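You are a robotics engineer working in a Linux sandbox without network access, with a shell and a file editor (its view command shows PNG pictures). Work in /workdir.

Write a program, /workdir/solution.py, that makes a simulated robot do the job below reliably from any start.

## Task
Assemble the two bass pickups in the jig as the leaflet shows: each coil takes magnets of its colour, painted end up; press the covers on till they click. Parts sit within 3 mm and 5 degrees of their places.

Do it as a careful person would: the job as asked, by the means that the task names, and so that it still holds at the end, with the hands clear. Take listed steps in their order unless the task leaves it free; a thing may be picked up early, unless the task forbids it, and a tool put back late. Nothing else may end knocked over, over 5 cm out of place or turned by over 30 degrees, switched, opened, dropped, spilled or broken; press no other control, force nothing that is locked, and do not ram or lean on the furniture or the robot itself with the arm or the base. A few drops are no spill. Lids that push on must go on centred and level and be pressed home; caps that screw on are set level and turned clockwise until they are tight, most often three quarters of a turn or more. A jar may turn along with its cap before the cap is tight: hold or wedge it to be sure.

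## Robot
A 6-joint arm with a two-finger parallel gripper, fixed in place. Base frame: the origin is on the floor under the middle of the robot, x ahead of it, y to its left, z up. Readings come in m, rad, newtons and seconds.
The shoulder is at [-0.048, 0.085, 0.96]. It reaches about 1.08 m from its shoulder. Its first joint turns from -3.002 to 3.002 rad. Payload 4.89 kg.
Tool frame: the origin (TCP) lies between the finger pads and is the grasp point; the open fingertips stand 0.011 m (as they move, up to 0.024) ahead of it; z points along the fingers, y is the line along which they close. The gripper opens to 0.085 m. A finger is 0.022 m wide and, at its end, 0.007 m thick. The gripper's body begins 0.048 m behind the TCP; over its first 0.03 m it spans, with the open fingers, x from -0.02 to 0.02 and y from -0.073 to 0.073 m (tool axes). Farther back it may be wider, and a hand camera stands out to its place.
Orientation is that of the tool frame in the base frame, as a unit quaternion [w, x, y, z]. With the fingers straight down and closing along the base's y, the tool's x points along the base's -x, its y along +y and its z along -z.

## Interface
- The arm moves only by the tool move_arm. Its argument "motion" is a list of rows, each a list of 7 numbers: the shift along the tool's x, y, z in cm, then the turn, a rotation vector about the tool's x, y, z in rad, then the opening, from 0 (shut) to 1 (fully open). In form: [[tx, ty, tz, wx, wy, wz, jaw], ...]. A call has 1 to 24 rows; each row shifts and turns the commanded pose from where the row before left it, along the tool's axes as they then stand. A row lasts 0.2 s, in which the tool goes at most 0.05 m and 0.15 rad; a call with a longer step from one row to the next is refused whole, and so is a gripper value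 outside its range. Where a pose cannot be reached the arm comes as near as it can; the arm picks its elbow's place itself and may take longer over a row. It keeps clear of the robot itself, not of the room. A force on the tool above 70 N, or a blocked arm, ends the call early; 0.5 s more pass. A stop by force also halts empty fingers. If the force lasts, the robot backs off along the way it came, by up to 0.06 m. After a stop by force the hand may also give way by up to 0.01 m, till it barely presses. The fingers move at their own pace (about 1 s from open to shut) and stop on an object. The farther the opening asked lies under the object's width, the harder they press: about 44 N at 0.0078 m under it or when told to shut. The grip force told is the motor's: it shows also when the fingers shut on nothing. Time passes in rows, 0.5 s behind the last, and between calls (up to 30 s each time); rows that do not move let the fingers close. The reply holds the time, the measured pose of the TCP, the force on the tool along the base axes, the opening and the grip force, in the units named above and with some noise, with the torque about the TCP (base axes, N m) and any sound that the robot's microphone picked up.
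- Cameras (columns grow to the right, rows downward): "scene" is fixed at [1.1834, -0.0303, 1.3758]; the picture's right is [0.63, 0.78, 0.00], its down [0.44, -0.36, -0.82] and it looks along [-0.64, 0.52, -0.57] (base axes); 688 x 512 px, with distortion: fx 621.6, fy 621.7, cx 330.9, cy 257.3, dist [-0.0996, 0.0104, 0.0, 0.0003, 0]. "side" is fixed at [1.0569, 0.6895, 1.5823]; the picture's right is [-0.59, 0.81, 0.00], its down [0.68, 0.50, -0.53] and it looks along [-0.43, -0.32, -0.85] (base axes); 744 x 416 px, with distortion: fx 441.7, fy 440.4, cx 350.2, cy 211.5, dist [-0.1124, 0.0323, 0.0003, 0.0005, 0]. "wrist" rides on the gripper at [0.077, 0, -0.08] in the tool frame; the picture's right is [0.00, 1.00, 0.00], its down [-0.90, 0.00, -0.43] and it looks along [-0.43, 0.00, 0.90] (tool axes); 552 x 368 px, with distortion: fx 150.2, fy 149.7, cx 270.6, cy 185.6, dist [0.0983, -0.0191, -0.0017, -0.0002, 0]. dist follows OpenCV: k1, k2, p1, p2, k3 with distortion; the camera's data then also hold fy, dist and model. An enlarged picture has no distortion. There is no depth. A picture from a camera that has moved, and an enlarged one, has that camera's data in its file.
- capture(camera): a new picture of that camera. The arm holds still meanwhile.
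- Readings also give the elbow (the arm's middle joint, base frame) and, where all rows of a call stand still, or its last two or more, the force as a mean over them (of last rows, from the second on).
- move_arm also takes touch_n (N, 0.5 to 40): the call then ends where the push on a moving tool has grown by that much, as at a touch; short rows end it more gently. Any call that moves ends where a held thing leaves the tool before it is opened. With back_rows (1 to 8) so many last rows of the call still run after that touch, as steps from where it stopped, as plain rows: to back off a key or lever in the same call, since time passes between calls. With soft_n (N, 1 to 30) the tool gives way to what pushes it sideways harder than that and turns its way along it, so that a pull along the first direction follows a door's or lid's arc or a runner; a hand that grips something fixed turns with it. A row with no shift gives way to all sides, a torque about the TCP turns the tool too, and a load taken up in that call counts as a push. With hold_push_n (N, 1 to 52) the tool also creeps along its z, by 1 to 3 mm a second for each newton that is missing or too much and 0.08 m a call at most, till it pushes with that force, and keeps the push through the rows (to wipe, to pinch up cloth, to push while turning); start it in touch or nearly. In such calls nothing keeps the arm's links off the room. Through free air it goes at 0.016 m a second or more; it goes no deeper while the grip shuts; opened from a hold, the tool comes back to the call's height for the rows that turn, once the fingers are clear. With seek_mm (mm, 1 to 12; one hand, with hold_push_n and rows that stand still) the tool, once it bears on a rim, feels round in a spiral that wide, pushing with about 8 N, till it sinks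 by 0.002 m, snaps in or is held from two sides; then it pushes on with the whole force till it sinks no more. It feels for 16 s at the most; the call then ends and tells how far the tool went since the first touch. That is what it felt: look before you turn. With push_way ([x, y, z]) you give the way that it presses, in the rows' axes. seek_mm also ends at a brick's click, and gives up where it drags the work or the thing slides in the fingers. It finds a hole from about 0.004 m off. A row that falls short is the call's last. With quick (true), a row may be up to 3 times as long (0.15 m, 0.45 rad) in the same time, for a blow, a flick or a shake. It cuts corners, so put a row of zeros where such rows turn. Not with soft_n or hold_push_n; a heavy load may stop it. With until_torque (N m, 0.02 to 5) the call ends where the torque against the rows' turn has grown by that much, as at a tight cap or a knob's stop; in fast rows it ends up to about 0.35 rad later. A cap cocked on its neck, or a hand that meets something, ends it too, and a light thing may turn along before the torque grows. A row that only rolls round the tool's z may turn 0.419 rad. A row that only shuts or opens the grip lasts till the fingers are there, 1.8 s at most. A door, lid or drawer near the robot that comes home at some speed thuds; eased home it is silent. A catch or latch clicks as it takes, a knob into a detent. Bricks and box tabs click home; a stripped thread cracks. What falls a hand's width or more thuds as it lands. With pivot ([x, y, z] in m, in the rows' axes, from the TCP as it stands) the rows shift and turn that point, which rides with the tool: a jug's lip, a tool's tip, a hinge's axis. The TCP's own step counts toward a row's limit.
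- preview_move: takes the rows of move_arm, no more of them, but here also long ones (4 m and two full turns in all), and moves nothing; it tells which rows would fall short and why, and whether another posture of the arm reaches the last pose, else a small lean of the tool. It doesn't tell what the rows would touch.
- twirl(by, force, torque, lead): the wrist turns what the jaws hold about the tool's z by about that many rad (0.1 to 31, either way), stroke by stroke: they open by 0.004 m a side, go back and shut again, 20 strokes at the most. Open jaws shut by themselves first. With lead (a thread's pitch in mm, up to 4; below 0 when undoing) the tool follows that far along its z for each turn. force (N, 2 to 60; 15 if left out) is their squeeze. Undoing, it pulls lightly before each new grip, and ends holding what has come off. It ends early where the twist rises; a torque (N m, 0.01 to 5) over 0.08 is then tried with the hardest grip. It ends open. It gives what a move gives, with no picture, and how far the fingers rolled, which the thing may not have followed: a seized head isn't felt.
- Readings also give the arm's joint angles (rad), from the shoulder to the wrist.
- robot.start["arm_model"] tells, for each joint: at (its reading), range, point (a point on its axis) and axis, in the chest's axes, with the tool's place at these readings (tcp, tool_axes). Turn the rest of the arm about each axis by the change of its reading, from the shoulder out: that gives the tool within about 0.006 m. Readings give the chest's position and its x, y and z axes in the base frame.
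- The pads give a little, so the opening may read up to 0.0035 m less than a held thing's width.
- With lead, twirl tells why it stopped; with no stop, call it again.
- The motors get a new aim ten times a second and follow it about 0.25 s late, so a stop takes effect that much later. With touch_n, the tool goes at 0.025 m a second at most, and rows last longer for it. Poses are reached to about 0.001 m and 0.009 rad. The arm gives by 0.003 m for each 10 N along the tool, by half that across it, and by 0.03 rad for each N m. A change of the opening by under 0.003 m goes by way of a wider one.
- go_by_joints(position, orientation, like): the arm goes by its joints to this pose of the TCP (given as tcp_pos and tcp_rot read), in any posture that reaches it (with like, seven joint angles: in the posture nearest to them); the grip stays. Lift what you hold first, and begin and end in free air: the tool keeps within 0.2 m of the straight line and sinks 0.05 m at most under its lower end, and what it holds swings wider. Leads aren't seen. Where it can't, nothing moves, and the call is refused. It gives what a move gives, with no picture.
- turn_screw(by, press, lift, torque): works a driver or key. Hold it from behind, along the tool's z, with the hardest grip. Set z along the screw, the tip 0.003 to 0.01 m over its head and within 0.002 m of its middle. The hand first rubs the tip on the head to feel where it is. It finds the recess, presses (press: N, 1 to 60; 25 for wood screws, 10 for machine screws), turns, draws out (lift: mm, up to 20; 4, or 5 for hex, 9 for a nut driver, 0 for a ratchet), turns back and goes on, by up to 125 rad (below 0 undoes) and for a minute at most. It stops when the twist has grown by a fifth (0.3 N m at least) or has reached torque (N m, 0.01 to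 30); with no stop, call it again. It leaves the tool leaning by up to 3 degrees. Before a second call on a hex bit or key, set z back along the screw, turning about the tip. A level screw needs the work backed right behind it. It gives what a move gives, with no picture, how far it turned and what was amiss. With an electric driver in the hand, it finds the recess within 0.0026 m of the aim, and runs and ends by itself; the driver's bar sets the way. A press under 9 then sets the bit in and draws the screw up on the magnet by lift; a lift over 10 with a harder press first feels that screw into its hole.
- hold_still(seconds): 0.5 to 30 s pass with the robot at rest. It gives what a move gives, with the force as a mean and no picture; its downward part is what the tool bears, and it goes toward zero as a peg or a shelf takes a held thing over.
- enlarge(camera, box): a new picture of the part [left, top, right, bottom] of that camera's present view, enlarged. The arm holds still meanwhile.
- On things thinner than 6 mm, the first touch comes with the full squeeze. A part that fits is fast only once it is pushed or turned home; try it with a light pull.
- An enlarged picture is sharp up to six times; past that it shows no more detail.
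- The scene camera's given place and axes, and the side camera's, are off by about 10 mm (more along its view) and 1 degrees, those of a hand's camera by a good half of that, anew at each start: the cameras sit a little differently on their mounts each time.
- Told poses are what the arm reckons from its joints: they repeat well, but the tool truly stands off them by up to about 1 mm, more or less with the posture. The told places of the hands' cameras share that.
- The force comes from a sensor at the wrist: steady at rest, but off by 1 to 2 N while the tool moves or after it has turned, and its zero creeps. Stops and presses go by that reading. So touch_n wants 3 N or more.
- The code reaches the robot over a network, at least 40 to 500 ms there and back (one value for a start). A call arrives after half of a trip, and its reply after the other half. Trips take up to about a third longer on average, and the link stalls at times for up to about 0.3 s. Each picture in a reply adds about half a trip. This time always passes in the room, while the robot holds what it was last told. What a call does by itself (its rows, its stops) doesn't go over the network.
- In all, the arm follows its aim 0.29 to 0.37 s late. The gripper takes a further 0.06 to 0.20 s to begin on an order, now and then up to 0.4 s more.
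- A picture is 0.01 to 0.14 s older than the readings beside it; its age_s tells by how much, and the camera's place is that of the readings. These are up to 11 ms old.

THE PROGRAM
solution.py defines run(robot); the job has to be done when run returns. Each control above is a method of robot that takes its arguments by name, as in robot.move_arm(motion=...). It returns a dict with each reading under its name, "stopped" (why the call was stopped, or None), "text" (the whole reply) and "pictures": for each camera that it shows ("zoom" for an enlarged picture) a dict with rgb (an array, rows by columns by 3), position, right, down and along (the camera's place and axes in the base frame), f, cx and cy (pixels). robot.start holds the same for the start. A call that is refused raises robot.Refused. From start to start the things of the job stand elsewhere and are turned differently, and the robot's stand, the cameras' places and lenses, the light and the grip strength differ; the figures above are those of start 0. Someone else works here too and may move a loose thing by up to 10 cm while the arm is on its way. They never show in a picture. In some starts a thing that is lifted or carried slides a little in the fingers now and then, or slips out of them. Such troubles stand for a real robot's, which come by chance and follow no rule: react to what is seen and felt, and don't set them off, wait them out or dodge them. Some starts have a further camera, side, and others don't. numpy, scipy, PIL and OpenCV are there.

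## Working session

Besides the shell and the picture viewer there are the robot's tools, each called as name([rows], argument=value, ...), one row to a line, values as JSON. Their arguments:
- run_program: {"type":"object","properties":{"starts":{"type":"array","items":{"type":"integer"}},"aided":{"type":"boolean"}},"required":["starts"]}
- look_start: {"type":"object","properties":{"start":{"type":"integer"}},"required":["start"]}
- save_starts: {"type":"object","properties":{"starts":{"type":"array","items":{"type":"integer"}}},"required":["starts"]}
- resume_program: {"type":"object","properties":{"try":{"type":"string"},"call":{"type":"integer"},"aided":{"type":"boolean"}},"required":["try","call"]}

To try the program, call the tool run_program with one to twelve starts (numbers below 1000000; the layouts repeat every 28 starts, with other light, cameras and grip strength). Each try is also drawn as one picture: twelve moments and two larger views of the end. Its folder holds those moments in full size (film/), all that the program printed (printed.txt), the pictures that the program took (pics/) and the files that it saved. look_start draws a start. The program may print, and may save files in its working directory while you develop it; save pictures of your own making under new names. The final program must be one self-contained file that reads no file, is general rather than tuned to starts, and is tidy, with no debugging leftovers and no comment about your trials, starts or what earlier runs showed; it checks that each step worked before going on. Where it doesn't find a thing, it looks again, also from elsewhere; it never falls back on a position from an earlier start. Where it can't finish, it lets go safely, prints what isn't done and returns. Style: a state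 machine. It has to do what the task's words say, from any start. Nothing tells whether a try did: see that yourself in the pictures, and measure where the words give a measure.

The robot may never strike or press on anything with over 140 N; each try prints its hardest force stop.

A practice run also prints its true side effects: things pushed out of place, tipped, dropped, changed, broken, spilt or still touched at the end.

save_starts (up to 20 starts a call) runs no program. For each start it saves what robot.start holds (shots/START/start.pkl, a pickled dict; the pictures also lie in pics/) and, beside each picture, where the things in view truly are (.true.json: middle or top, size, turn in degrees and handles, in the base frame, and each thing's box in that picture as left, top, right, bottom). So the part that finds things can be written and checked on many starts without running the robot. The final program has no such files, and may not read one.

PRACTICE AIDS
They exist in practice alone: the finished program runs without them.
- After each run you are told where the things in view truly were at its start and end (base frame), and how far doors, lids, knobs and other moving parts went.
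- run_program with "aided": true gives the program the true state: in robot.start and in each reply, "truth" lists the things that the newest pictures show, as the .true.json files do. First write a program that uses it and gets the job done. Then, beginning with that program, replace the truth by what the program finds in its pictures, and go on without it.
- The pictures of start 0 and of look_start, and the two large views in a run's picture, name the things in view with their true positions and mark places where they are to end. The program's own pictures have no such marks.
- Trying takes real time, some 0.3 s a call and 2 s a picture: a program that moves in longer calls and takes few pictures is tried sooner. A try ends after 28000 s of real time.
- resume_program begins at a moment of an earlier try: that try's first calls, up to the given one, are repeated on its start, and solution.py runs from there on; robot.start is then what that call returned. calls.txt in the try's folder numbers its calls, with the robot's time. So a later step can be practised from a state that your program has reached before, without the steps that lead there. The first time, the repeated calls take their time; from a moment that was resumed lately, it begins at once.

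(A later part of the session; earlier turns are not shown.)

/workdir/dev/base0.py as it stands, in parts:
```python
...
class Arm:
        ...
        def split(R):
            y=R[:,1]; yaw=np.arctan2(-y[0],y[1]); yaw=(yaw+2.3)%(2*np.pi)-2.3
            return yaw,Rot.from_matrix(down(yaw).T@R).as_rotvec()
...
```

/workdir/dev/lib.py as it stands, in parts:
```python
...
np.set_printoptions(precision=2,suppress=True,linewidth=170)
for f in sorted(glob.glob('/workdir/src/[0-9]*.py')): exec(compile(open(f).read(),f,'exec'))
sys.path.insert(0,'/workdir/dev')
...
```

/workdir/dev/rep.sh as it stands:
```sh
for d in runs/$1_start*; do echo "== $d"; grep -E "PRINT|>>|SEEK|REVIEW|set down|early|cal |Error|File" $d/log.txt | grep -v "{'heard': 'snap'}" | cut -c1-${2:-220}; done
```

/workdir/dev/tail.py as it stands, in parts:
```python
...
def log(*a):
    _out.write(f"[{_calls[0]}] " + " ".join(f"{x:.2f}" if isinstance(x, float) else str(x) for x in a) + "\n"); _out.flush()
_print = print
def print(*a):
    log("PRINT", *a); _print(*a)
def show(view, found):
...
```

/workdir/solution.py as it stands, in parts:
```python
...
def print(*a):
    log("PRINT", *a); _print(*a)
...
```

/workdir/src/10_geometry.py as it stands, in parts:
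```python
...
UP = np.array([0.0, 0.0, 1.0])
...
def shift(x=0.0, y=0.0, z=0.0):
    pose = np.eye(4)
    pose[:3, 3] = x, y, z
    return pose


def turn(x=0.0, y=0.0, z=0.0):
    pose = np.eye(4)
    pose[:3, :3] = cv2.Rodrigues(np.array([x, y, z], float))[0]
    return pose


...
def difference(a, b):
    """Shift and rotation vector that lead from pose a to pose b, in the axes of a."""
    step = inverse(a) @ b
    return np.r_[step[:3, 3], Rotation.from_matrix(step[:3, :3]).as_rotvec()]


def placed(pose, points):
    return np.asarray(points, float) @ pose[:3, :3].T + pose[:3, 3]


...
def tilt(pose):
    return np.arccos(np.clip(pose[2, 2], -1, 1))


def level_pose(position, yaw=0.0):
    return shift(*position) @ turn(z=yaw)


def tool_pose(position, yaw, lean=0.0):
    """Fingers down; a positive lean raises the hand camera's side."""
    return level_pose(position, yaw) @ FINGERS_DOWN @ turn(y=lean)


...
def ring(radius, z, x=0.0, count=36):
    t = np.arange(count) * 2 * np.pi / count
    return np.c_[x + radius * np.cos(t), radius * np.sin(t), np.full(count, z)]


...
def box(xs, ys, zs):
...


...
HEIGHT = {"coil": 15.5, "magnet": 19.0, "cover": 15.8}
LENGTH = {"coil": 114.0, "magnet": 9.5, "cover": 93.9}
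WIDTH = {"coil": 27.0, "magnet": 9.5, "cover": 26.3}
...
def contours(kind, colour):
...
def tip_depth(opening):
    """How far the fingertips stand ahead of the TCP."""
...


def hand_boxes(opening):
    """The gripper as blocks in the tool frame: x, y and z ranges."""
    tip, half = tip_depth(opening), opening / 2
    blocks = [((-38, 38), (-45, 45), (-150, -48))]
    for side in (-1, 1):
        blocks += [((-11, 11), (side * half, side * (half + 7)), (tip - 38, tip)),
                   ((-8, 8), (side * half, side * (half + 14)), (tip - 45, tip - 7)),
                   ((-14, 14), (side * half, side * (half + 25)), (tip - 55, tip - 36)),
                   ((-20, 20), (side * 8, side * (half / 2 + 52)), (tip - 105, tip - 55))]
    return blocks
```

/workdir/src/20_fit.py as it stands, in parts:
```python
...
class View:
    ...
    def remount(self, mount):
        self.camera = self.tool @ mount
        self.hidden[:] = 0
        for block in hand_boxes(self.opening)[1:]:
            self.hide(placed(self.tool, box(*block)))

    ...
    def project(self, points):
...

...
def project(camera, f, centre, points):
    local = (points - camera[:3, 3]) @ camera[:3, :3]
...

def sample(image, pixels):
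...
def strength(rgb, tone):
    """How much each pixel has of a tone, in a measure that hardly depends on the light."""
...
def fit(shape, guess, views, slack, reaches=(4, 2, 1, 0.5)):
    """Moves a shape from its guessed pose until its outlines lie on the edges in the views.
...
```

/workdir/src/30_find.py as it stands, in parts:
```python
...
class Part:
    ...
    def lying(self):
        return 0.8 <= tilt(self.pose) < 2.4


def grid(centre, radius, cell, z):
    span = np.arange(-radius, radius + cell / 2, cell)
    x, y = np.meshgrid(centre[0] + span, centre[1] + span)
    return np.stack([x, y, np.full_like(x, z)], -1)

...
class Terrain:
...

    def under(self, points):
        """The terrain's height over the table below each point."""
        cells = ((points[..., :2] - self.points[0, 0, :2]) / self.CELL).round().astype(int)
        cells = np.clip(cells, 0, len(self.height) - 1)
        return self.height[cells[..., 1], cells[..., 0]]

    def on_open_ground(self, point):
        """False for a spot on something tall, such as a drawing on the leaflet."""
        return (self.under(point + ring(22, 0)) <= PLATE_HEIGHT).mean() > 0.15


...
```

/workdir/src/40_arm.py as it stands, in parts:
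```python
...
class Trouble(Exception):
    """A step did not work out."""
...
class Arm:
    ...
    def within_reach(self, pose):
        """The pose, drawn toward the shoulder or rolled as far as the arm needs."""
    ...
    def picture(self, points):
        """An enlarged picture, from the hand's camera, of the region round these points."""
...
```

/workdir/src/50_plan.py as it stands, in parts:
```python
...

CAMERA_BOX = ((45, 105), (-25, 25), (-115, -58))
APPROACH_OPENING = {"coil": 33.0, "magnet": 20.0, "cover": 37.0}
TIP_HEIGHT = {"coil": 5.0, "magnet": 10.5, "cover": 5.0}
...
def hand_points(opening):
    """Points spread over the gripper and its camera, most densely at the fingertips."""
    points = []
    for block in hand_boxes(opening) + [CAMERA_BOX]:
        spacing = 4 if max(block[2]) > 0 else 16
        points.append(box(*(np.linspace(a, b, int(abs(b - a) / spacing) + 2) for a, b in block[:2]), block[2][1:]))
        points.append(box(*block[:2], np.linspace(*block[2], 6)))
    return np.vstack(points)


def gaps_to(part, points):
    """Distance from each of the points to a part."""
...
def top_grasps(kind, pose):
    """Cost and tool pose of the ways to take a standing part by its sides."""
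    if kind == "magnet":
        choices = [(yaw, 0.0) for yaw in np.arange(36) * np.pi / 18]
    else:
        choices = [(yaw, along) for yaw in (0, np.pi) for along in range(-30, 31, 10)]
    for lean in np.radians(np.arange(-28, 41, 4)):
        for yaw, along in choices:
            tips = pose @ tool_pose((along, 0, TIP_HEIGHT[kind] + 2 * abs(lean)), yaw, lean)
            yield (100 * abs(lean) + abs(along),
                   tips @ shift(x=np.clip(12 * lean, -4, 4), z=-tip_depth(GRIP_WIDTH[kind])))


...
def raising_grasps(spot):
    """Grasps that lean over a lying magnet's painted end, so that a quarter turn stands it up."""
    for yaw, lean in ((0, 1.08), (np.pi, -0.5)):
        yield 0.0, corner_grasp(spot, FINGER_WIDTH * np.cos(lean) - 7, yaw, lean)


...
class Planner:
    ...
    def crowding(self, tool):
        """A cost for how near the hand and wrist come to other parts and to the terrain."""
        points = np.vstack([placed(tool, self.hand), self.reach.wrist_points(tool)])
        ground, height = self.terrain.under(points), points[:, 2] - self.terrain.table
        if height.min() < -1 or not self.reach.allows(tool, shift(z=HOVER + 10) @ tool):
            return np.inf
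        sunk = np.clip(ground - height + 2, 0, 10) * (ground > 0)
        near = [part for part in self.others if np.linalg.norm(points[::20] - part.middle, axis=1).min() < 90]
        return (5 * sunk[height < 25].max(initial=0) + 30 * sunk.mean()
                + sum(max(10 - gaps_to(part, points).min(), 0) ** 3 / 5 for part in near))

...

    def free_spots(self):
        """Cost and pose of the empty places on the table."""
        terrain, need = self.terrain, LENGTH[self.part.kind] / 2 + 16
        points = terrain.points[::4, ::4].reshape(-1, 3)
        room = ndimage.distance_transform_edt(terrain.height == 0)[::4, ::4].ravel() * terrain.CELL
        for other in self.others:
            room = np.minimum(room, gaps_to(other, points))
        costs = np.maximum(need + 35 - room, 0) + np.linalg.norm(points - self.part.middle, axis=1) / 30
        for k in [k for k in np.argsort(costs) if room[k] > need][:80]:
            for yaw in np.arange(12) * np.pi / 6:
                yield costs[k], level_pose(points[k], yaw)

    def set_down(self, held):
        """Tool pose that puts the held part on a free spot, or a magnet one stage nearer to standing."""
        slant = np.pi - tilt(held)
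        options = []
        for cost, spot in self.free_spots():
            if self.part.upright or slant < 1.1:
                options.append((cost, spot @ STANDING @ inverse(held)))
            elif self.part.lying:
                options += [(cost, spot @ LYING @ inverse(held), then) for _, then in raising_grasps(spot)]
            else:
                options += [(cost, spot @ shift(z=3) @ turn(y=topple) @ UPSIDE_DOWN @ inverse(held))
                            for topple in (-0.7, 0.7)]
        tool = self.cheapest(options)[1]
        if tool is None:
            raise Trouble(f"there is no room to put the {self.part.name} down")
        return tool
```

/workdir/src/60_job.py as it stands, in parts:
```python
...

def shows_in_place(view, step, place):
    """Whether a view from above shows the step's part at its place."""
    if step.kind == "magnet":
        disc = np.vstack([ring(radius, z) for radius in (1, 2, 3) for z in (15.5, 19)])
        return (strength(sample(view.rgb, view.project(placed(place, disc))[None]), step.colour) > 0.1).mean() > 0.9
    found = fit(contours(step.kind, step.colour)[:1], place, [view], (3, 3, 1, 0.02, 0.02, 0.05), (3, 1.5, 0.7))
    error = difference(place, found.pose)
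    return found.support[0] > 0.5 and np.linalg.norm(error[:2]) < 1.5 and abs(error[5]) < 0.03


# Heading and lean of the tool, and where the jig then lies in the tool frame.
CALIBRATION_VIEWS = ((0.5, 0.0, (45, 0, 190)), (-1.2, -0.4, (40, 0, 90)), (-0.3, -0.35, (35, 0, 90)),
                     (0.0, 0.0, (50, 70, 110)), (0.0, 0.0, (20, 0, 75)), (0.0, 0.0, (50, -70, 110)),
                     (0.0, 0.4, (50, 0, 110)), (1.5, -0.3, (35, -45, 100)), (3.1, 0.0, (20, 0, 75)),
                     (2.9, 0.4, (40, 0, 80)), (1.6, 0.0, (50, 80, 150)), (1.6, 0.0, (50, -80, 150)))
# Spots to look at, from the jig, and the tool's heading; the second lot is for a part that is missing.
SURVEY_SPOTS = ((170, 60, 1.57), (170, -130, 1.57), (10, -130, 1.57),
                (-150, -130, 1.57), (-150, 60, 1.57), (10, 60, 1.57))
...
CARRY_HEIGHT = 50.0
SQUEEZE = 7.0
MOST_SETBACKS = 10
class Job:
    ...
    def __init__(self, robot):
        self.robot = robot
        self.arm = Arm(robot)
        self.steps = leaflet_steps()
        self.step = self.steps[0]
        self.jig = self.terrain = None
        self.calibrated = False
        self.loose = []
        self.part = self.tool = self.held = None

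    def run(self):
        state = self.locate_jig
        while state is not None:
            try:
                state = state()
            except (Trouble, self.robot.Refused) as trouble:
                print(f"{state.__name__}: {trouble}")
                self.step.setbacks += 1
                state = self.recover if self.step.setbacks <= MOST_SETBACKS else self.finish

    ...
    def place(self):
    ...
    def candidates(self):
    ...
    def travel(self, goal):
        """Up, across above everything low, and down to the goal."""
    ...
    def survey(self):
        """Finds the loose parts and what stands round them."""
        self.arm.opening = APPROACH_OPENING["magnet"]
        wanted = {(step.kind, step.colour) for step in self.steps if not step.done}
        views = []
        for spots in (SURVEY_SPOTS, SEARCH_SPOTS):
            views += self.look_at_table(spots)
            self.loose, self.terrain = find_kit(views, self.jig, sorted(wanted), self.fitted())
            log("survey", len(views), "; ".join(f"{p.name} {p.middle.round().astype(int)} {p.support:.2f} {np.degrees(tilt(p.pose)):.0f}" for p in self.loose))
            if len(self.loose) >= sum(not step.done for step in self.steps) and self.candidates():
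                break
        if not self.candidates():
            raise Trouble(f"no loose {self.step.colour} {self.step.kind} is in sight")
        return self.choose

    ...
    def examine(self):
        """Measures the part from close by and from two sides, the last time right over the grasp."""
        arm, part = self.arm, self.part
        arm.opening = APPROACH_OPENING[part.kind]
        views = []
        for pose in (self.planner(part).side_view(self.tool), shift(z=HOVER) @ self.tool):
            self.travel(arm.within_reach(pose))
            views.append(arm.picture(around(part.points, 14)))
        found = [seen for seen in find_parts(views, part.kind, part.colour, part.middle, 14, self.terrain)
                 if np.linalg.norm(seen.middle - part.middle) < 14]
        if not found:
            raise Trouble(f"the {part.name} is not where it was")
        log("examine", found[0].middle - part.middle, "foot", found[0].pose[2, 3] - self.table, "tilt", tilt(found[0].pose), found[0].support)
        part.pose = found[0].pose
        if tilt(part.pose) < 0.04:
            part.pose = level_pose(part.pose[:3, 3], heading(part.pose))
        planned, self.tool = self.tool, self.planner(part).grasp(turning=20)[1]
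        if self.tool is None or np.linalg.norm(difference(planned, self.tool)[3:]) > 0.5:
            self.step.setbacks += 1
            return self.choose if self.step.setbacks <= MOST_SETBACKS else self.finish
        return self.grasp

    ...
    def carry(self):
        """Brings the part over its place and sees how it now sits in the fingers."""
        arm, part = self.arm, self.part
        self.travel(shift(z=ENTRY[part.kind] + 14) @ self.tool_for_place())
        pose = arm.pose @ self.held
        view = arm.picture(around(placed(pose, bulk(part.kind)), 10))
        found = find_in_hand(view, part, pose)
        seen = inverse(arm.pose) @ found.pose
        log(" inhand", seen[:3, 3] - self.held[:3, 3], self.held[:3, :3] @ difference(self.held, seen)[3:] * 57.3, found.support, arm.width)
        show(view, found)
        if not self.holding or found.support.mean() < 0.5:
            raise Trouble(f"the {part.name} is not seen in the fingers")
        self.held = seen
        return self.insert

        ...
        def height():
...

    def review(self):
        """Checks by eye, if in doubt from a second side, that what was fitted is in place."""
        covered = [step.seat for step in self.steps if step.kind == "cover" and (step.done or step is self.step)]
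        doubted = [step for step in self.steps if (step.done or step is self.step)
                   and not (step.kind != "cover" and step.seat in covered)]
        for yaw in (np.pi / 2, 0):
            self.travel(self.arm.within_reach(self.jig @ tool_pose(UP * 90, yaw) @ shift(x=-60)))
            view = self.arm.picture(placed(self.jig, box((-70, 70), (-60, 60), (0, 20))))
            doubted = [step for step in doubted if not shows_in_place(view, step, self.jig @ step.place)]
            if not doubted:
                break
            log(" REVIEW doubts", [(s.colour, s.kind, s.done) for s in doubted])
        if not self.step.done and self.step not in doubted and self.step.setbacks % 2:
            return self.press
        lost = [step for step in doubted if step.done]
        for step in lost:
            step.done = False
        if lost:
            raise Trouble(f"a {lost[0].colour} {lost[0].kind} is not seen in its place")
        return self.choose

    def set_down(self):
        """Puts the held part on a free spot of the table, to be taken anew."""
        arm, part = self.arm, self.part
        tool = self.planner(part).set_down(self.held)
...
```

View /tmp/m.png

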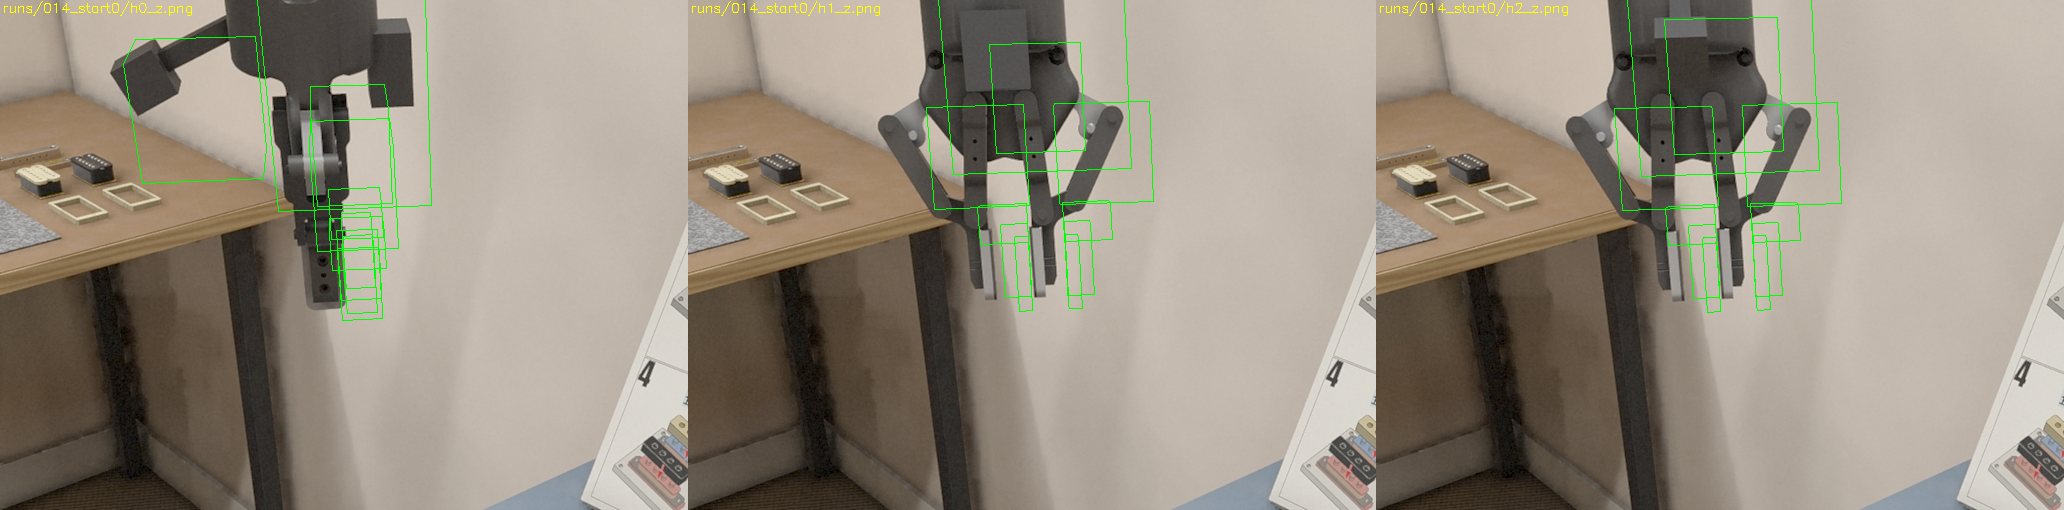

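```bash
cd /workdir && cat > dev/ed.py <<'E'
def sub(f,a,b,n=1):
    p='/workdir/src/'+f; s=open(p).read()
    assert s.count(a)>=1,('missing',f,a[:60])
    assert n!=1 or s.count(a)==1,('many',f,a[:60])
    open(p,'w').write(s.replace(a,b))
def between(f,a,z,b):
    p='/workdir/src/'+f; s=open(p).read()
    i=s.index(a); j=s.index(z,i+1) if z else len(s)
    open(p,'w').write(s[:i]+b+s[j:])
G,F,D,A,P,J='10_geometry.py','20_fit.py','30_find.py','40_arm.py','50_plan.py','60_job.py'
E
python - <<'E'
exec(open('/workdir/dev/ed.py').read())
between(G,'def hand_boxes','    for side in (-1, 1):','''# Blocks in the tool frame, as x, y and z ranges: palm, body, connector, camera and its bracket.
BODY_BOXES = [((-20, 20), (-40, 40), (-80, -48)), ((-38, 38), (-40, 40), (-190, -80)),
              ((-56, -32), (-18, 18), (-120, -74)), ((62, 90), (-16, 16), (-100, -68)),
              ((30, 101), (-16, 16), (-125, -87))]


def finger_boxes(opening):
    """The fingers and their links as blocks in the tool frame."""
    tip, half = tip_depth(opening), opening / 2
    blocks = []
''')
sub(F,'hand_boxes(self.opening)[1:]','finger_boxes(self.opening)')
sub(P,'CAMERA_BOX = ((45, 105), (-25, 25), (-115, -58))\n','')
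between(P,'    for block in hand_boxes','    return np.vstack(points)','''    for block in finger_boxes(opening) + BODY_BOXES:
        spacing = (4, 4, 9) if max(block[2]) > 0 else (14, 14, 14)
        spans = [np.linspace(a, b, int(abs(b - a) / step) + 2) for (a, b), step in zip(block, spacing)]
        points += [box(*spans[:k], block[k], *spans[k + 1:]) for k in range(3)]
''')
sub(P,'    return np.vstack(points)','    return np.unique(np.vstack(points), axis=0)')
sub(P,'((0, 1.08), (np.pi, -0.5))','((0, 0.92), (np.pi, -0.66))')
sub(P,'height.min() < -1 ','height.min() < -2.5 ')
sub(P,'np.arange(-28, 41, 4)','np.arange(-36, 41, 4)',2)
between(P,'    def free_spots','    def set_down','''    def free_spots(self):
        """Cost and pose of the empty places on the table that are long enough for the part."""
        terrain, kind = self.terrain, self.part.kind
        room = (ndimage.distance_transform_edt(terrain.height == 0) - 0.5) * terrain.CELL
        for other in self.others:
            room = np.minimum(room, gaps_to(other, terrain.points.reshape(-1, 3)).reshape(room.shape))
        points = terrain.points[::3, ::3].reshape(-1, 3)
        spine = box(np.linspace(-0.5, 0.5, 7) * (LENGTH[kind] - WIDTH[kind]), (0,), (0,))
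        for yaw in np.arange(24) * np.pi / 12:
            spare = room[terrain.cells(points[:, None] + placed(turn(z=yaw), spine))].min(1) - WIDTH[kind] / 2
            costs = np.maximum(40 - spare, 0) + np.linalg.norm(points - self.part.middle, axis=1) / 30
            for k in [k for k in np.argsort(costs)[:40] if spare[k] > 6]:
                yield costs[k], level_pose(points[k], yaw)

''')
between(D,'    def under','    def on_open','''    def cells(self, points):
        """Rows and columns of the map below these points."""
        cells = ((points[..., :2] - self.points[0, 0, :2]) / self.CELL).round().astype(int)
        cells = np.clip(cells, 0, len(self.height) - 1)
        return cells[..., 1], cells[..., 0]

    def under(self, points):
        """The terrain's height over the table below each point."""
        return self.height[self.cells(points)]

''')
sub(J,'SQUEEZE = 7.0','SQUEEZE = 8.5')
sub(J,'''                 if np.linalg.norm(seen.middle - part.middle) < 14]
''','''                 if np.linalg.norm(seen.middle - part.middle) < 14 and all(seen.shows_in(view) for view in views)]
''')
sub(D,'''        return 0.8 <= tilt(self.pose) < 2.4
''','''        return 0.8 <= tilt(self.pose) < 2.4

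    def shows_in(self, view):
        found = fit(contours(self.kind, self.colour), self.pose, [view], (0.3, 0.3, 0.3, 0, 0, 0), (0.7, 0.5))
        log("  shows", found.support)
        return found.support.mean() > 0.55
''')
between(J,'def shows_in_place','# Heading and lean','''def shows_in_place(view, step, place):
    """Whether a view from above shows the step's part at its place."""
    def share_in_coil_colour(points):
        return (strength(sample(view.rgb, view.project(placed(place, points))[None]), step.seat) > 0.1).mean()

    if step.kind == "magnet":
        return share_in_coil_colour(np.vstack([ring(radius, z) for radius in (1, 2, 3) for z in (15.5, 19)])) > 0.9
    if step.kind == "cover" and share_in_coil_colour(box(range(-40, 41, 4), (-8, 8), (HEIGHT["cover"],))) > 0.3:
        return False
    outlines = [contour for contour in contours(step.kind, step.colour) if not contour.hole]
    found = fit(outlines, place, [view], (3, 3, 1, 0.02, 0.02, 0.05), (3, 1.5, 0.7))
    error = difference(place, found.pose)
    log("  review", step.colour, step.kind, error[:3], found.support)
    return found.support.min() > 0.45 and np.linalg.norm(error[:2]) < 1.8 and abs(error[5]) < 0.03


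''')
between(J,'    def review','    def set_down','''    def review(self):
        """Checks by eye, if in doubt from a second side, which parts are in place."""
        due = [step for step in self.steps if step.kind == self.step.kind and not step.done]
        capped = [step.seat for step in self.steps if step.kind == "cover" and (step.done or step is self.step)]
        missing = due + [step for step in self.steps if step.done and (step.kind == "cover" or step.seat not in capped)]
        for yaw in (np.pi / 2, 0):
            self.travel(self.arm.within_reach(self.jig @ tool_pose(UP * 90, yaw) @ shift(x=-60)))
            view = self.arm.picture(placed(self.jig, box((-70, 70), (-60, 60), (0, 20))))
            missing = [step for step in missing if not shows_in_place(view, step, self.jig @ step.place)]
            lost = [step for step in missing if step.done]
            if not lost:
                break
            log(" REVIEW doubts", [(s.colour, s.kind) for s in lost])
        for step in lost:
            step.done = False
        if lost:
            raise Trouble(f"a {lost[0].colour} {lost[0].kind} is not seen in its place")
        fallen_in = [step for step in due if step not in missing]
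        if fallen_in and self.failed != self.press:
            self.step = fallen_in[0]
            return self.press
        return self.choose

''')
sub(J,"                self.step.setbacks += 1\n                state = self.recover","                self.failed = state\n                self.step.setbacks += 1\n                state = self.recover")
sub(J,"self.part = self.tool = self.held = None","self.part = self.tool = self.held = self.failed = None")
sub(J,'''        if not self.candidates():
            raise Trouble(f"no loose''','''        if not self.candidates():
            self.step.setbacks += MOST_SETBACKS // 2
            raise Trouble(f"no loose''')
sub(J,'''        self.held = seen
''','''        slide = difference(self.held, seen)
        if part.kind != "magnet" or np.linalg.norm(slide[:3]) > 1.2 or np.linalg.norm(slide[3:]) > 0.03:
            self.held = seen
        if np.linalg.norm(slide[:3]) > 1.2 or np.linalg.norm(slide[3:]) > 0.02: log("SLIDE", part.name, slide * [1, 1, 1, 57.3, 57.3, 57.3], found.support)
''')
E
sed -i 's/PRINT|>>|/PRINT|SLIDE|heard|/' dev/rep.sh
python - <<'E'
p='/workdir/dev/tail.py'; s=open(p).read()
s=s.replace('log("PRINT", *a); _print(*a)','log("PRINT", *a)')
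open(p,'w').write(s)
E
sh build.sh
```

```text
(no output)
```

run_program(starts=[27,1,2,3,5,7,8,25])

```text
start 27: the program ran to its end; ended at 673 s after 356 calls; force stops 0; side effects: none; picture: runs/015_start27/film.png
truly, at the start (base frame, m): red pickup coil middle [0.506, 0.364, 0.748], turned 85.0 degrees; red pole magnet middle [0.681, 0.326, 0.75], turned -9.0 degrees; red pole magnet middle [0.558, 0.289, 0.75], turned -130.0 degrees; red pole magnet middle [0.662, 0.434, 0.75], turned 64.0 degrees; red pole magnet middle [0.771, 0.424, 0.75], turned 14.0 degrees; blue pickup coil middle [0.445, 0.564, 0.748], turned 107.0 degrees; blue pole magnet middle [0.628, 0.416, 0.75], turned 81.0 degrees; blue pole magnet middle [0.642, 0.368, 0.75], turned 13.0 degrees; blue pole magnet middle [0.668, 0.655, 0.745], turned 26.0 degrees; blue pole magnet middle [0.581, 0.386, 0.75], turned -89.0 degrees; black pickup cover middle [0.388, 0.428, 0.748], turned 24.0 degrees; cream pickup cover middle [0.401, 0.288, 0.748], turned 50.0 degrees
truly, at the end (base frame, m): red pickup coil middle [0.565, 0.469, 0.768], turned 0.0 degrees; red pole magnet middle [0.556, 0.469, 0.772], turned 35.0 degrees; red pole magnet middle [0.594, 0.469, 0.772], turned -33.0 degrees; red pole magnet middle [0.537, 0.469, 0.772], turned -33.0 degrees; red pole magnet middle [0.575, 0.469, 0.772], turned 99.0 degrees; blue pickup coil middle [0.565, 0.541, 0.768], turned -180.0 degrees; blue pole magnet middle [0.575, 0.541, 0.772], turned 2.0 degrees; blue pole magnet middle [0.537, 0.541, 0.772], turned 101.0 degrees; blue pole magnet middle [0.594, 0.541, 0.772], turned 10.0 degrees; blue pole magnet middle [0.556, 0.541, 0.772], turned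 -178.0 degrees; black pickup cover middle [0.565, 0.469, 0.771], turned 0.0 degrees; cream pickup cover middle [0.565, 0.541, 0.771], turned -180.0 degrees; magnet rack middle [0.7, 0.56, 0.744], turned 25.0 degrees; leaflet middle [0.588, 0.801, 0.873], turned -5.0 degrees; scrap tray middle [0.86, 0.535, 0.754], turned 0.0 degrees; spare gear wheel middle [0.755, 0.335, 0.744], turned -180.0 degrees

start 1: the program ran to its end; ended at 648 s after 329 calls; force stops 0; side effects: none; picture: runs/015_start1/film.png
truly, at the start (base frame, m): red pickup coil middle [0.399, 0.517, 0.748], turned -74.0 degrees; red pole magnet middle [0.646, 0.371, 0.75], turned -176.0 degrees; red pole magnet middle [0.562, 0.597, 0.75], turned 43.0 degrees; red pole magnet middle [0.603, 0.443, 0.75], turned 71.0 degrees; red pole magnet middle [0.517, 0.342, 0.75], turned -139.0 degrees; blue pickup coil middle [0.311, 0.547, 0.748], turned 81.0 degrees; blue pole magnet middle [0.512, 0.371, 0.75], turned 15.0 degrees; blue pole magnet middle [0.528, 0.425, 0.75], turned 66.0 degrees; blue pole magnet middle [0.547, 0.35, 0.75], turned -162.0 degrees; blue pole magnet middle [0.746, 0.603, 0.75], turned -15.0 degrees; black pickup cover middle [0.512, 0.285, 0.748], turned -9.0 degrees; cream pickup cover middle [0.425, 0.368, 0.748], turned -126.0 degrees
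truly, at the end (base frame, m): red pickup coil middle [0.515, 0.469, 0.768], turned 0.0 degrees; red pole magnet middle [0.487, 0.469, 0.772], turned 101.0 degrees; red pole magnet middle [0.544, 0.469, 0.772], turned -50.0 degrees; red pole magnet middle [0.525, 0.469, 0.772], turned 102.0 degrees; red pole magnet middle [0.506, 0.469, 0.772], turned -101.0 degrees; blue pickup coil middle [0.516, 0.541, 0.768], turned 0.0 degrees; blue pole magnet middle [0.487, 0.541, 0.772], turned -79.0 degrees; blue pole magnet middle [0.506, 0.541, 0.772], turned -25.0 degrees; blue pole magnet middle [0.525, 0.541, 0.772], turned 146.0 degrees; blue pole magnet middle [0.544, 0.541, 0.772], turned -79.0 degrees; black pickup cover middle [0.515, 0.469, 0.771], turned 0.0 degrees; cream pickup cover middle [0.516, 0.541, 0.771], turned 180.0 degrees; leaflet middle [0.529, 0.767, 0.873], turned 1.0 degrees; magnet rack middle [0.66, 0.505, 0.744], turned 0.0 degrees; scrap tray middle [0.81, 0.535, 0.754], turned 0.0 degrees; spare gear wheel middle [0.705, 0.335, 0.744], turned 180.0 degrees

start 2: the program ran to its end; ended at 665 s after 321 calls; force stops 0; side effects: none; picture: runs/015_start2/film.png
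truly, at the start (base frame, m): red pickup coil middle [0.393, 0.45, 0.748], turned 106.0 degrees; red pole magnet middle [0.349, 0.344, 0.75], turned 24.0 degrees; red pole magnet middle [0.711, 0.515, 0.75], turned -170.0 degrees; red pole magnet middle [0.538, 0.502, 0.75], turned 69.0 degrees; red pole magnet middle [0.61, 0.28, 0.75], turned 116.0 degrees; blue pickup coil middle [0.315, 0.433, 0.748], turned 112.0 degrees; blue pole magnet middle [0.618, 0.188, 0.75], turned -11.0 degrees; blue pole magnet middle [0.619, 0.229, 0.75], turned -26.0 degrees; blue pole magnet middle [0.566, 0.231, 0.75], turned 179.0 degrees; blue pole magnet middle [0.491, 0.523, 0.75], turned -119.0 degrees; black pickup cover middle [0.35, 0.23, 0.748], turned -145.0 degrees; cream pickup cover middle [0.483, 0.282, 0.748], turned 171.0 degrees; spare gear wheel middle [0.705, 0.235, 0.744], turned -180.0 degrees
truly, at the end (base frame, m): red pickup coil middle [0.515, 0.369, 0.768], turned 180.0 degrees; red pole magnet middle [0.506, 0.369, 0.772], turned -56.0 degrees; red pole magnet middle [0.544, 0.369, 0.772], turned -89.0 degrees; red pole magnet middle [0.525, 0.369, 0.772], turned 146.0 degrees; red pole magnet middle [0.487, 0.369, 0.772], turned 33.0 degrees; blue pickup coil middle [0.515, 0.441, 0.768], turned -180.0 degrees; blue pole magnet middle [0.524, 0.441, 0.772], turned 77.0 degrees; blue pole magnet middle [0.486, 0.441, 0.772], turned 11.0 degrees; blue pole magnet middle [0.505, 0.441, 0.772], turned 146.0 degrees; blue pole magnet middle [0.543, 0.441, 0.772], turned 146.0 degrees; black pickup cover middle [0.515, 0.369, 0.771], turned -180.0 degrees; cream pickup cover middle [0.515, 0.441, 0.771], turned 180.0 degrees; leaflet middle [0.552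, 0.659, 0.873], turned -2.0 degrees; magnet rack middle [0.66, 0.405, 0.744], turned 0.0 degrees; scrap tray middle [0.81, 0.435, 0.754], turned 0.0 degrees; spare gear wheel middle [0.705, 0.235, 0.744], turned -180.0 degrees

start 3: the program ran to its end; ended at 674 s after 311 calls; force stops 0; side effects: none; picture: runs/015_start3/film.png
truly, at the start (base frame, m): red pickup coil middle [0.399, 0.274, 0.748], turned 89.0 degrees; red pole magnet middle [0.445, 0.228, 0.75], turned -146.0 degrees; red pole magnet middle [0.65, 0.243, 0.75], turned -129.0 degrees; red pole magnet middle [0.764, 0.505, 0.75], turned -46.0 degrees; red pole magnet middle [0.772, 0.392, 0.75], turned -113.0 degrees; blue pickup coil middle [0.37, 0.481, 0.748], turned -82.0 degrees; blue pole magnet middle [0.595, 0.561, 0.75], turned 162.0 degrees; blue pole magnet middle [0.588, 0.23, 0.75], turned 28.0 degrees; blue pole magnet middle [0.653, 0.316, 0.75], turned 83.0 degrees; blue pole magnet middle [0.745, 0.565, 0.75], turned -75.0 degrees; black pickup cover middle [0.437, 0.435, 0.748], turned -74.0 degrees; cream pickup cover middle [0.556, 0.311, 0.748], turned -141.0 degrees; leaflet middle [0.595, 0.727, 0.873], turned 10.0 degrees
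truly, at the end (base frame, m): red pickup coil middle [0.565, 0.419, 0.768], turned -180.0 degrees; red pole magnet middle [0.594, 0.419, 0.772], turned -64.0 degrees; red pole magnet middle [0.575, 0.419, 0.772], turned -33.0 degrees; red pole magnet middle [0.556, 0.418, 0.772], turned -64.0 degrees; red pole magnet middle [0.537, 0.419, 0.772], turned -22.0 degrees; blue pickup coil middle [0.565, 0.491, 0.768], turned 0.0 degrees; blue pole magnet middle [0.575, 0.491, 0.772], turned -123.0 degrees; blue pole magnet middle [0.594, 0.491, 0.772], turned 124.0 degrees; blue pole magnet middle [0.556, 0.491, 0.772], turned 10.0 degrees; blue pole magnet middle [0.537, 0.491, 0.772], turned -169.0 degrees; black pickup cover middle [0.565, 0.419, 0.771], turned 0.0 degrees; cream pickup cover middle [0.565, 0.491, 0.771], turned -180.0 degrees; leaflet middle [0.595, 0.727, 0.873], turned 10.0 degrees; magnet rack middle [0.71, 0.455, 0.744], turned 0.0 degrees; scrap tray middle [0.86, 0.485, 0.754], turned 0.0 degrees; spare gear wheel middle [0.755, 0.285, 0.744], turned 180.0 degrees

start 5: the program ran to its end; ended at 518 s after 288 calls; force stops 0; side effects: none; picture: runs/015_start5/film.png
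truly, at the start (base frame, m): red pickup coil middle [0.485, 0.424, 0.748], turned 98.0 degrees; red pole magnet middle [0.655, 0.196, 0.75], turned -117.0 degrees; red pole magnet middle [0.782, 0.284, 0.75], turned 178.0 degrees; red pole magnet middle [0.553, 0.221, 0.75], turned -117.0 degrees; red pole magnet middle [0.638, 0.25, 0.75], turned 59.0 degrees; blue pickup coil middle [0.414, 0.482, 0.748], turned 91.0 degrees; blue pole magnet middle [0.73, 0.554, 0.75], turned 118.0 degrees; blue pole magnet middle [0.684, 0.501, 0.75], turned 92.0 degrees; blue pole magnet middle [0.827, 0.342, 0.75], turned 152.0 degrees; blue pole magnet middle [0.587, 0.289, 0.75], turned -164.0 degrees; black pickup cover middle [0.448, 0.281, 0.748], turned 1.0 degrees; cream pickup cover middle [0.717, 0.261, 0.748], turned 50.0 degrees; spare gear wheel middle [0.805, 0.235, 0.744], turned 180.0 degrees
truly, at the end (base frame, m): red pickup coil middle [0.615, 0.369, 0.768], turned 180.0 degrees; red pole magnet middle [0.644, 0.369, 0.772], turned -33.0 degrees; red pole magnet middle [0.606, 0.369, 0.772], turned -147.0 degrees; red pole magnet middle [0.625, 0.369, 0.772], turned -139.0 degrees; red pole magnet middle [0.587, 0.369, 0.772], turned 102.0 degrees; blue pickup coil middle [0.615, 0.441, 0.768], turned -180.0 degrees; blue pole magnet middle [0.643, 0.441, 0.772], turned -144.0 degrees; blue pole magnet middle [0.624, 0.441, 0.772], turned 4.0 degrees; blue pole magnet middle [0.605, 0.441, 0.772], turned 55.0 degrees; blue pole magnet middle [0.586, 0.441, 0.772], turned 101.0 degrees; black pickup cover middle [0.615, 0.369, 0.771], turned 0.0 degrees; cream pickup cover middle [0.615, 0.441, 0.771], turned 0.0 degrees; leaflet middle [0.664, 0.675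, 0.873], turned -1.0 degrees; magnet rack middle [0.76, 0.405, 0.744], turned 0.0 degrees; scrap tray middle [0.91, 0.435, 0.754], turned 0.0 degrees; spare gear wheel middle [0.805, 0.235, 0.744], turned 180.0 degrees

start 7: the program ran to its end; ended at 542 s after 303 calls; force stops 0; side effects: none; picture: runs/015_start7/film.png
truly, at the start (base frame, m): red pickup coil middle [0.292, 0.464, 0.748], turned 122.0 degrees; red pole magnet middle [0.608, 0.26, 0.75], turned 121.0 degrees; red pole magnet middle [0.434, 0.544, 0.75], turned 138.0 degrees; red pole magnet middle [0.674, 0.383, 0.75], turned 132.0 degrees; red pole magnet middle [0.531, 0.361, 0.75], turned 173.0 degrees; blue pickup coil middle [0.374, 0.312, 0.748], turned 16.0 degrees; blue pole magnet middle [0.536, 0.559, 0.75], turned 55.0 degrees; blue pole magnet middle [0.652, 0.574, 0.75], turned 77.0 degrees; blue pole magnet middle [0.736, 0.588, 0.75], turned 91.0 degrees; blue pole magnet middle [0.617, 0.311, 0.75], turned -13.0 degrees; black pickup cover middle [0.266, 0.312, 0.748], turned -73.0 degrees; cream pickup cover middle [0.519, 0.27, 0.748], turned -51.0 degrees; leaflet middle [0.469, 0.712, 0.873], turned -1.0 degrees
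truly, at the end (base frame, m): red pickup coil middle [0.465, 0.419, 0.768], turned 180.0 degrees; red pole magnet middle [0.475, 0.419, 0.772], turned 165.0 degrees; red pole magnet middle [0.494, 0.419, 0.772], turned 56.0 degrees; red pole magnet middle [0.456, 0.419, 0.772], turned -147.0 degrees; red pole magnet middle [0.437, 0.419, 0.772], turned -101.0 degrees; blue pickup coil middle [0.465, 0.491, 0.768], turned 0.0 degrees; blue pole magnet middle [0.494, 0.491, 0.772], turned -33.0 degrees; blue pole magnet middle [0.475, 0.491, 0.772], turned 144.0 degrees; blue pole magnet middle [0.456, 0.491, 0.772], turned 147.0 degrees; blue pole magnet middle [0.437, 0.491, 0.772], turned 56.0 degrees; black pickup cover middle [0.465, 0.419, 0.771], turned 0.0 degrees; cream pickup cover middle [0.465, 0.491, 0.771], turned 0.0 degrees; leaflet middle [0.469, 0.712, 0.873], turned -1.0 degrees; magnet rack middle [0.61, 0.455, 0.744], turned 0.0 degrees; scrap tray middle [0.76, 0.485, 0.754], turned 0.0 degrees; spare gear wheel middle [0.655, 0.285, 0.744], turned 180.0 degrees

start 8: the program ran to its end; ended at 644 s after 352 calls; force stops 0; side effects: none; picture: runs/015_start8/film.png
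truly, at the start (base frame, m): red pickup coil middle [0.499, 0.451, 0.748], turned -57.0 degrees; red pole magnet middle [0.763, 0.324, 0.75], turned -173.0 degrees; red pole magnet middle [0.491, 0.576, 0.75], turned -121.0 degrees; red pole magnet middle [0.807, 0.612, 0.75], turned -142.0 degrees; red pole magnet middle [0.705, 0.36, 0.75], turned -63.0 degrees; blue pickup coil middle [0.417, 0.48, 0.748], turned 90.0 degrees; blue pole magnet middle [0.534, 0.337, 0.75], turned -94.0 degrees; blue pole magnet middle [0.801, 0.396, 0.75], turned 94.0 degrees; blue pole magnet middle [0.748, 0.643, 0.75], turned -114.0 degrees; blue pole magnet middle [0.722, 0.311, 0.75], turned 43.0 degrees; black pickup cover middle [0.521, 0.291, 0.748], turned 174.0 degrees; cream pickup cover middle [0.419, 0.304, 0.748], turned 80.0 degrees
truly, at the end (base frame, m): red pickup coil middle [0.615, 0.469, 0.768], turned 0.0 degrees; red pole magnet middle [0.625, 0.469, 0.772], turned 155.0 degrees; red pole magnet middle [0.606, 0.469, 0.772], turned 146.0 degrees; red pole magnet middle [0.644, 0.469, 0.772], turned 169.0 degrees; red pole magnet middle [0.587, 0.469, 0.772], turned -147.0 degrees; blue pickup coil middle [0.615, 0.541, 0.768], turned 180.0 degrees; blue pole magnet middle [0.586, 0.541, 0.772], turned -43.0 degrees; blue pole magnet middle [0.606, 0.541, 0.772], turned 170.0 degrees; blue pole magnet middle [0.644, 0.541, 0.772], turned 151.0 degrees; blue pole magnet middle [0.625, 0.541, 0.772], turned 57.0 degrees; black pickup cover middle [0.615, 0.469, 0.771], turned 180.0 degrees; cream pickup cover middle [0.615, 0.541, 0.771], turned 0.0 degrees; leaflet middle [0.652, 0.777, 0.873], turned -2.0 degrees; magnet rack middle [0.76, 0.505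, 0.744], turned 0.0 degrees; scrap tray middle [0.91, 0.535, 0.754], turned 0.0 degrees; spare gear wheel middle [0.805, 0.335, 0.744], turned 180.0 degrees

start 25: the program ran to its end; ended at 662 s after 303 calls; force stops 0; side effects: none; picture: runs/015_start25/film.png
truly, at the start (base frame, m): red pickup coil middle [0.504, 0.477, 0.748], turned 91.0 degrees; red pole magnet middle [0.542, 0.258, 0.75], turned -179.0 degrees; red pole magnet middle [0.881, 0.603, 0.75], turned 38.0 degrees; red pole magnet middle [0.72, 0.231, 0.75], turned -53.0 degrees; red pole magnet middle [0.82, 0.56, 0.75], turned 16.0 degrees; blue pickup coil middle [0.447, 0.344, 0.748], turned -7.0 degrees; blue pole magnet middle [0.575, 0.309, 0.75], turned 119.0 degrees; blue pole magnet middle [0.624, 0.312, 0.75], turned -18.0 degrees; blue pole magnet middle [0.755, 0.588, 0.75], turned 5.0 degrees; blue pole magnet middle [0.659, 0.583, 0.75], turned -154.0 degrees; black pickup cover middle [0.428, 0.543, 0.748], turned 58.0 degrees; cream pickup cover middle [0.719, 0.323, 0.748], turned 2.0 degrees; spare gear wheel middle [0.805, 0.285, 0.744], turned -180.0 degrees
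truly, at the end (base frame, m): red pickup coil middle [0.615, 0.419, 0.768], turned 180.0 degrees; red pole magnet middle [0.586, 0.419, 0.772], turned -178.0 degrees; red pole magnet middle [0.644, 0.419, 0.772], turned -6.0 degrees; red pole magnet middle [0.605, 0.419, 0.772], turned 34.0 degrees; red pole magnet middle [0.624, 0.419, 0.772], turned 12.0 degrees; blue pickup coil middle [0.615, 0.491, 0.768], turned 0.0 degrees; blue pole magnet middle [0.605, 0.491, 0.772], turned 178.0 degrees; blue pole magnet middle [0.586, 0.491, 0.772], turned 56.0 degrees; blue pole magnet middle [0.624, 0.491, 0.772], turned -78.0 degrees; blue pole magnet middle [0.644, 0.491, 0.772], turned -79.0 degrees; black pickup cover middle [0.615, 0.419, 0.771], turned 0.0 degrees; cream pickup cover middle [0.615, 0.491, 0.771], turned 0.0 degrees; leaflet middle [0.639, 0.731, 0.873], turned 7.0 degrees; magnet rack middle [0.76, 0.455, 0.744], turned 0.0 degrees; scrap tray middle [0.91, 0.485, 0.754], turned 0.0 degrees; spare gear wheel middle [0.805, 0.285, 0.744], turned -180.0 degrees
```

```bash
cd /workdir; sh dev/rep.sh 015 150
```

```text
== runs/015_start1
[26] cal 12 [515.21 505.37 760.05] 1.66 0.21 [ 84.64  -0.06 -85.78]
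[46] PRINT carry: stopped in row 9: the held thing left the tool; the commanded pose is now the measured one
[329] PRINT Both pickups are assembled.
== runs/015_start2
[26] cal 12 [514.83 405.16 759.79] -0.06 0.23 [ 75.05  -5.39 -71.38]
[321] PRINT Both pickups are assembled.
== runs/015_start25
[26] cal 12 [614.91 455.   759.2 ] 1.32 0.16 [ 76.19  -0.54 -72.48]
[303] PRINT Both pickups are assembled.
== runs/015_start27
[26] cal 12 [565.06 504.54 759.49] -0.88 0.16 [ 76.55  -0.92 -71.41]
[162] set down [444.76 594.74 744.19] 90.12 True -0.04 yaw -0.00 lean -0.12
[170]  touched early -0.95
[175] set down [414.96 594.13 749.96] 0.46 True 0.98 yaw -0.00 lean 52.12
[314] PRINT examine: the black cover is not where it was
[356] PRINT Both pickups are assembled.
== runs/015_start3
[26] cal 12 [564.64 454.67 759.37] 1.14 0.23 [ 69.98   5.74 -76.82]
[73] SLIDE red coil [-0.17 -0.26 -2.01 -0.26 -0.3   0.02] [0.78 1.   1.   1.   1.   1.  ]
[311] PRINT Both pickups are assembled.
== runs/015_start5
[26] cal 12 [614.6  404.79 760.57] 0.72 0.22 [ 80.73   7.03 -81.87]
[288] PRINT Both pickups are assembled.
== runs/015_start7
[26] cal 12 [465.02 455.05 759.68] 0.42 0.22 [ 79.41   2.31 -80.93]
[303] PRINT Both pickups are assembled.
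== runs/015_start8
[26] cal 12 [615.21 505.26 760.36] 1.07 0.19 [ 74.51   0.87 -87.58]
[187] SLIDE blue magnet [-0.79 -0.06  1.19  0.02  0.31 -0.  ] [0.94 1.  ]
[289] PRINT examine: the cream cover is not where it was
[352] PRINT Both pickups are assembled.
```

```bash
cd /workdir && cat > final.sh <<'E'
cat src/[0-9]*.py | grep -v -E '^\s*(if .*: )?(log|show)\(' > solution.py; cd /tmp && python -c "import ast;ast.parse(open('/workdir/solution.py').read())"
E
cat > dev/stats.py <<'E'
import re,sys,glob,numpy as np,collections
np.set_printoptions(precision=2,suppress=True,linewidth=200)
S=collections.defaultdict(list)
def nums(s): return [float(x) for x in re.findall(r'-?\d+\.\d*(?:e-?\d+)?',s)]
for pat in sys.argv[1:]:
  for f in sorted(glob.glob(f'/workdir/runs/{pat}_start*/log.txt')):
    name=kind=''
    for l in open(f):
        m=re.match(r'\[(\d+)\]\s+(\S+)(.*)',l)
        if not m: continue
        c,w,r=m.groups(); tag=f.split('/')[-2]+':'+c; n=nums(r)
        if w=='choose': name=' '.join(r.split()[:2]); kind=name.split()[1]; S['cost',kind].append((n[3],tag))
        if w=='shows': S[w,name].append((np.mean(n),tag))
        if w=='examine': S['foot',kind].append((n[3],tag)); S['exsup',name].append((n[-1],tag))
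        if w=='inhand': S[w,name].append((np.mean(n[6:-1]),tag))
        if w=='review': S[w,' '.join(r.split()[:2])].append((min(n[3:]),tag)) if min(n[3:])>.45 else S['rev-neg',''].append((min(n[3:]),tag))
        if w=='down': S[w,kind].append((n[-1],tag)); S['downxy',kind].append((np.hypot(n[0],n[1]),tag))
        if w=='push': S[w,kind].append((n[0],tag))
        if w=='pressed': S[w,kind].append((n[0],tag)); S['snap',kind].append(('snap' in r,tag))
        if w=='grasp': S['width',kind].append((n[0],tag))
for k in sorted(S):
    v=sorted(S[k]); a=np.array([x[0] for x in v],float); print(*k,len(a),np.percentile(a,[0,10,50,90,100]),v[0][1],v[-1][1])
E
python dev/stats.py 015; grep -h -B4 -A4 "down True" runs/015*/log.txt | grep -A3 -B3 -E "down True.* (8|9|10)\.[0-9]+$" | cut -c1-130 | head -40
```

```text
cost coil 17 [ 0.01  0.11  1.44 20.62 33.38] 015_start25:61 015_start1:62
cost cover 18 [  0.29   0.68   2.71  37.16 107.63] 015_start3:285 015_start1:308
cost magnet 66 [  0.     0.     1.13  25.01 172.51] 015_start1:108 015_start5:145
down coil 16 [0.02 0.05 0.23 0.45 0.53] 015_start7:74 015_start2:54
down cover 16 [-0.05  0.06  0.45  1.16 12.21] 015_start2:311 015_start3:276
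down magnet 64 [-1.26 -0.89 -0.28  0.1   7.61] 015_start8:189 015_start7:142
downxy coil 16 [0.12 0.14 0.32 0.58 0.63] 015_start5:50 015_start1:74
downxy cover 16 [0.1  0.14 0.29 0.44 0.49] 015_start2:311 015_start7:268
downxy magnet 64 [0.03 0.11 0.4  0.73 1.05] 015_start5:156 015_start2:238
exsup black cover 8 [0.91 0.96 0.99 1.   1.  ] 015_start25:286 015_start8:335
exsup blue coil 9 [0.93 0.95 0.99 1.   1.  ] 015_start5:42 015_start8:60
exsup blue magnet 34 [0.73 0.89 0.96 0.98 1.  ] 015_start3:157 015_start2:92
exsup cream cover 8 [0.96 0.99 1.   1.   1.  ] 015_start27:289 015_start8:310
exsup red coil 8 [0.92 0.94 0.97 0.99 0.99] 015_start27:63 015_start7:62
exsup red magnet 32 [0.73 0.91 0.97 0.99 1.  ] 015_start25:237 015_start5:206
foot coil 17 [-0.42 -0.06  0.34  0.61  0.71] 015_start5:42 015_start25:42
foot cover 16 [-0.02  0.18  0.53  0.74  0.79] 015_start2:299 015_start1:312
foot magnet 66 [-1.89 -0.16  0.2   0.61  4.99] 015_start8:182 015_start27:168
inhand black cover 8 [0.82 0.83 0.88 0.94 0.95] 015_start25:291 015_start8:340
inhand blue coil 8 [0.96 0.96 0.98 0.99 0.99] 015_start3:47 015_start27:47
inhand blue magnet 32 [0.67 0.7  0.78 0.9  1.  ] 015_start1:161 015_start2:163
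inhand cream cover 8 [0.84 0.84 0.85 0.91 0.96] 015_start3:269 015_start2:279
inhand red coil 8 [0.96 0.96 0.97 0.98 1.  ] 015_start27:68 015_start1:92
inhand red magnet 32 [0.66 0.68 0.78 0.98 1.  ] 015_start7:203 015_start7:247
pressed coil 16 [-0.77 -0.67 -0.39 -0.15  0.2 ] 015_start3:60 015_start25:83
pressed cover 16 [-0.79 -0.58 -0.28  0.04  0.18] 015_start3:282 015_start25:279
pressed magnet 64 [-0.37 -0.27  0.03  0.38  0.8 ] 015_start5:199 015_start25:168
push coil 16 [-0.4  -0.07  0.16  0.43  0.45] 015_start5:76 015_start3:81
push cover 16 [-0.45 -0.29  0.09  0.37  0.44] 015_start5:279 015_start2:287
push magnet 6 [-2.26 -2.25 -2.1  -0.27  1.31] 015_start8:277 015_start7:143
rev-neg  10 [0.   0.09 0.13 0.15 0.15] 015_start1:50 015_start3:63
review black cover 8 [0.78 0.79 0.79 0.81 0.83] 015_start3:310 015_start1:328
review blue coil 80 [0.93 0.98 1.   1.   1.  ] 015_start5:84 015_start8:81
review cream cover 17 [0.66 0.69 0.82 0.97 0.99] 015_start25:282 015_start5:267
review red coil 81 [0.54 0.61 0.99 0.99 1.  ] 015_start5:84 015_start1:286
shows black cover 16 [0.91 0.95 1.   1.   1.  ] 015_start5:271 015_start8:335
shows blue coil 18 [0.99 1.   1.   1.   1.  ] 015_start3:42 015_start8:60
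shows blue magnet 68 [0.65 0.8  0.93 0.98 1.  ] 015_start27:157 015_start7:130
shows cream cover 16 [0.91 0.92 0.97 0.98 0.99] 015_start8:310 015_start7:261
shows red coil 16 [0.98 0.99 1.   1.   1.  ] 015_start5:63 015_start8:85
shows red magnet 64 [0.73 0.81 0.92 1.   1.  ] 015_start3:201 015_start8:264
snap coil 16 [0. 0. 0. 0. 0.] 015_start1:105 015_start8:78
snap cover 16 [1. 1. 1. 1. 1.] 015_start1:305 015_start8:348
snap magnet 64 [0. 0. 0. 0. 0.] 015_start1:129 015_start8:282
width coil 17 [20.7  20.7  20.8  21.02 21.3 ] 015_start3:45 015_start7:45
width cover 16 [26.3 26.3 26.4 26.4 26.4] 015_start27:292 015_start8:338
width magnet 66 [9.1  9.2  9.45 9.6  9.7 ] 015_start25:159 015_start27:273
```

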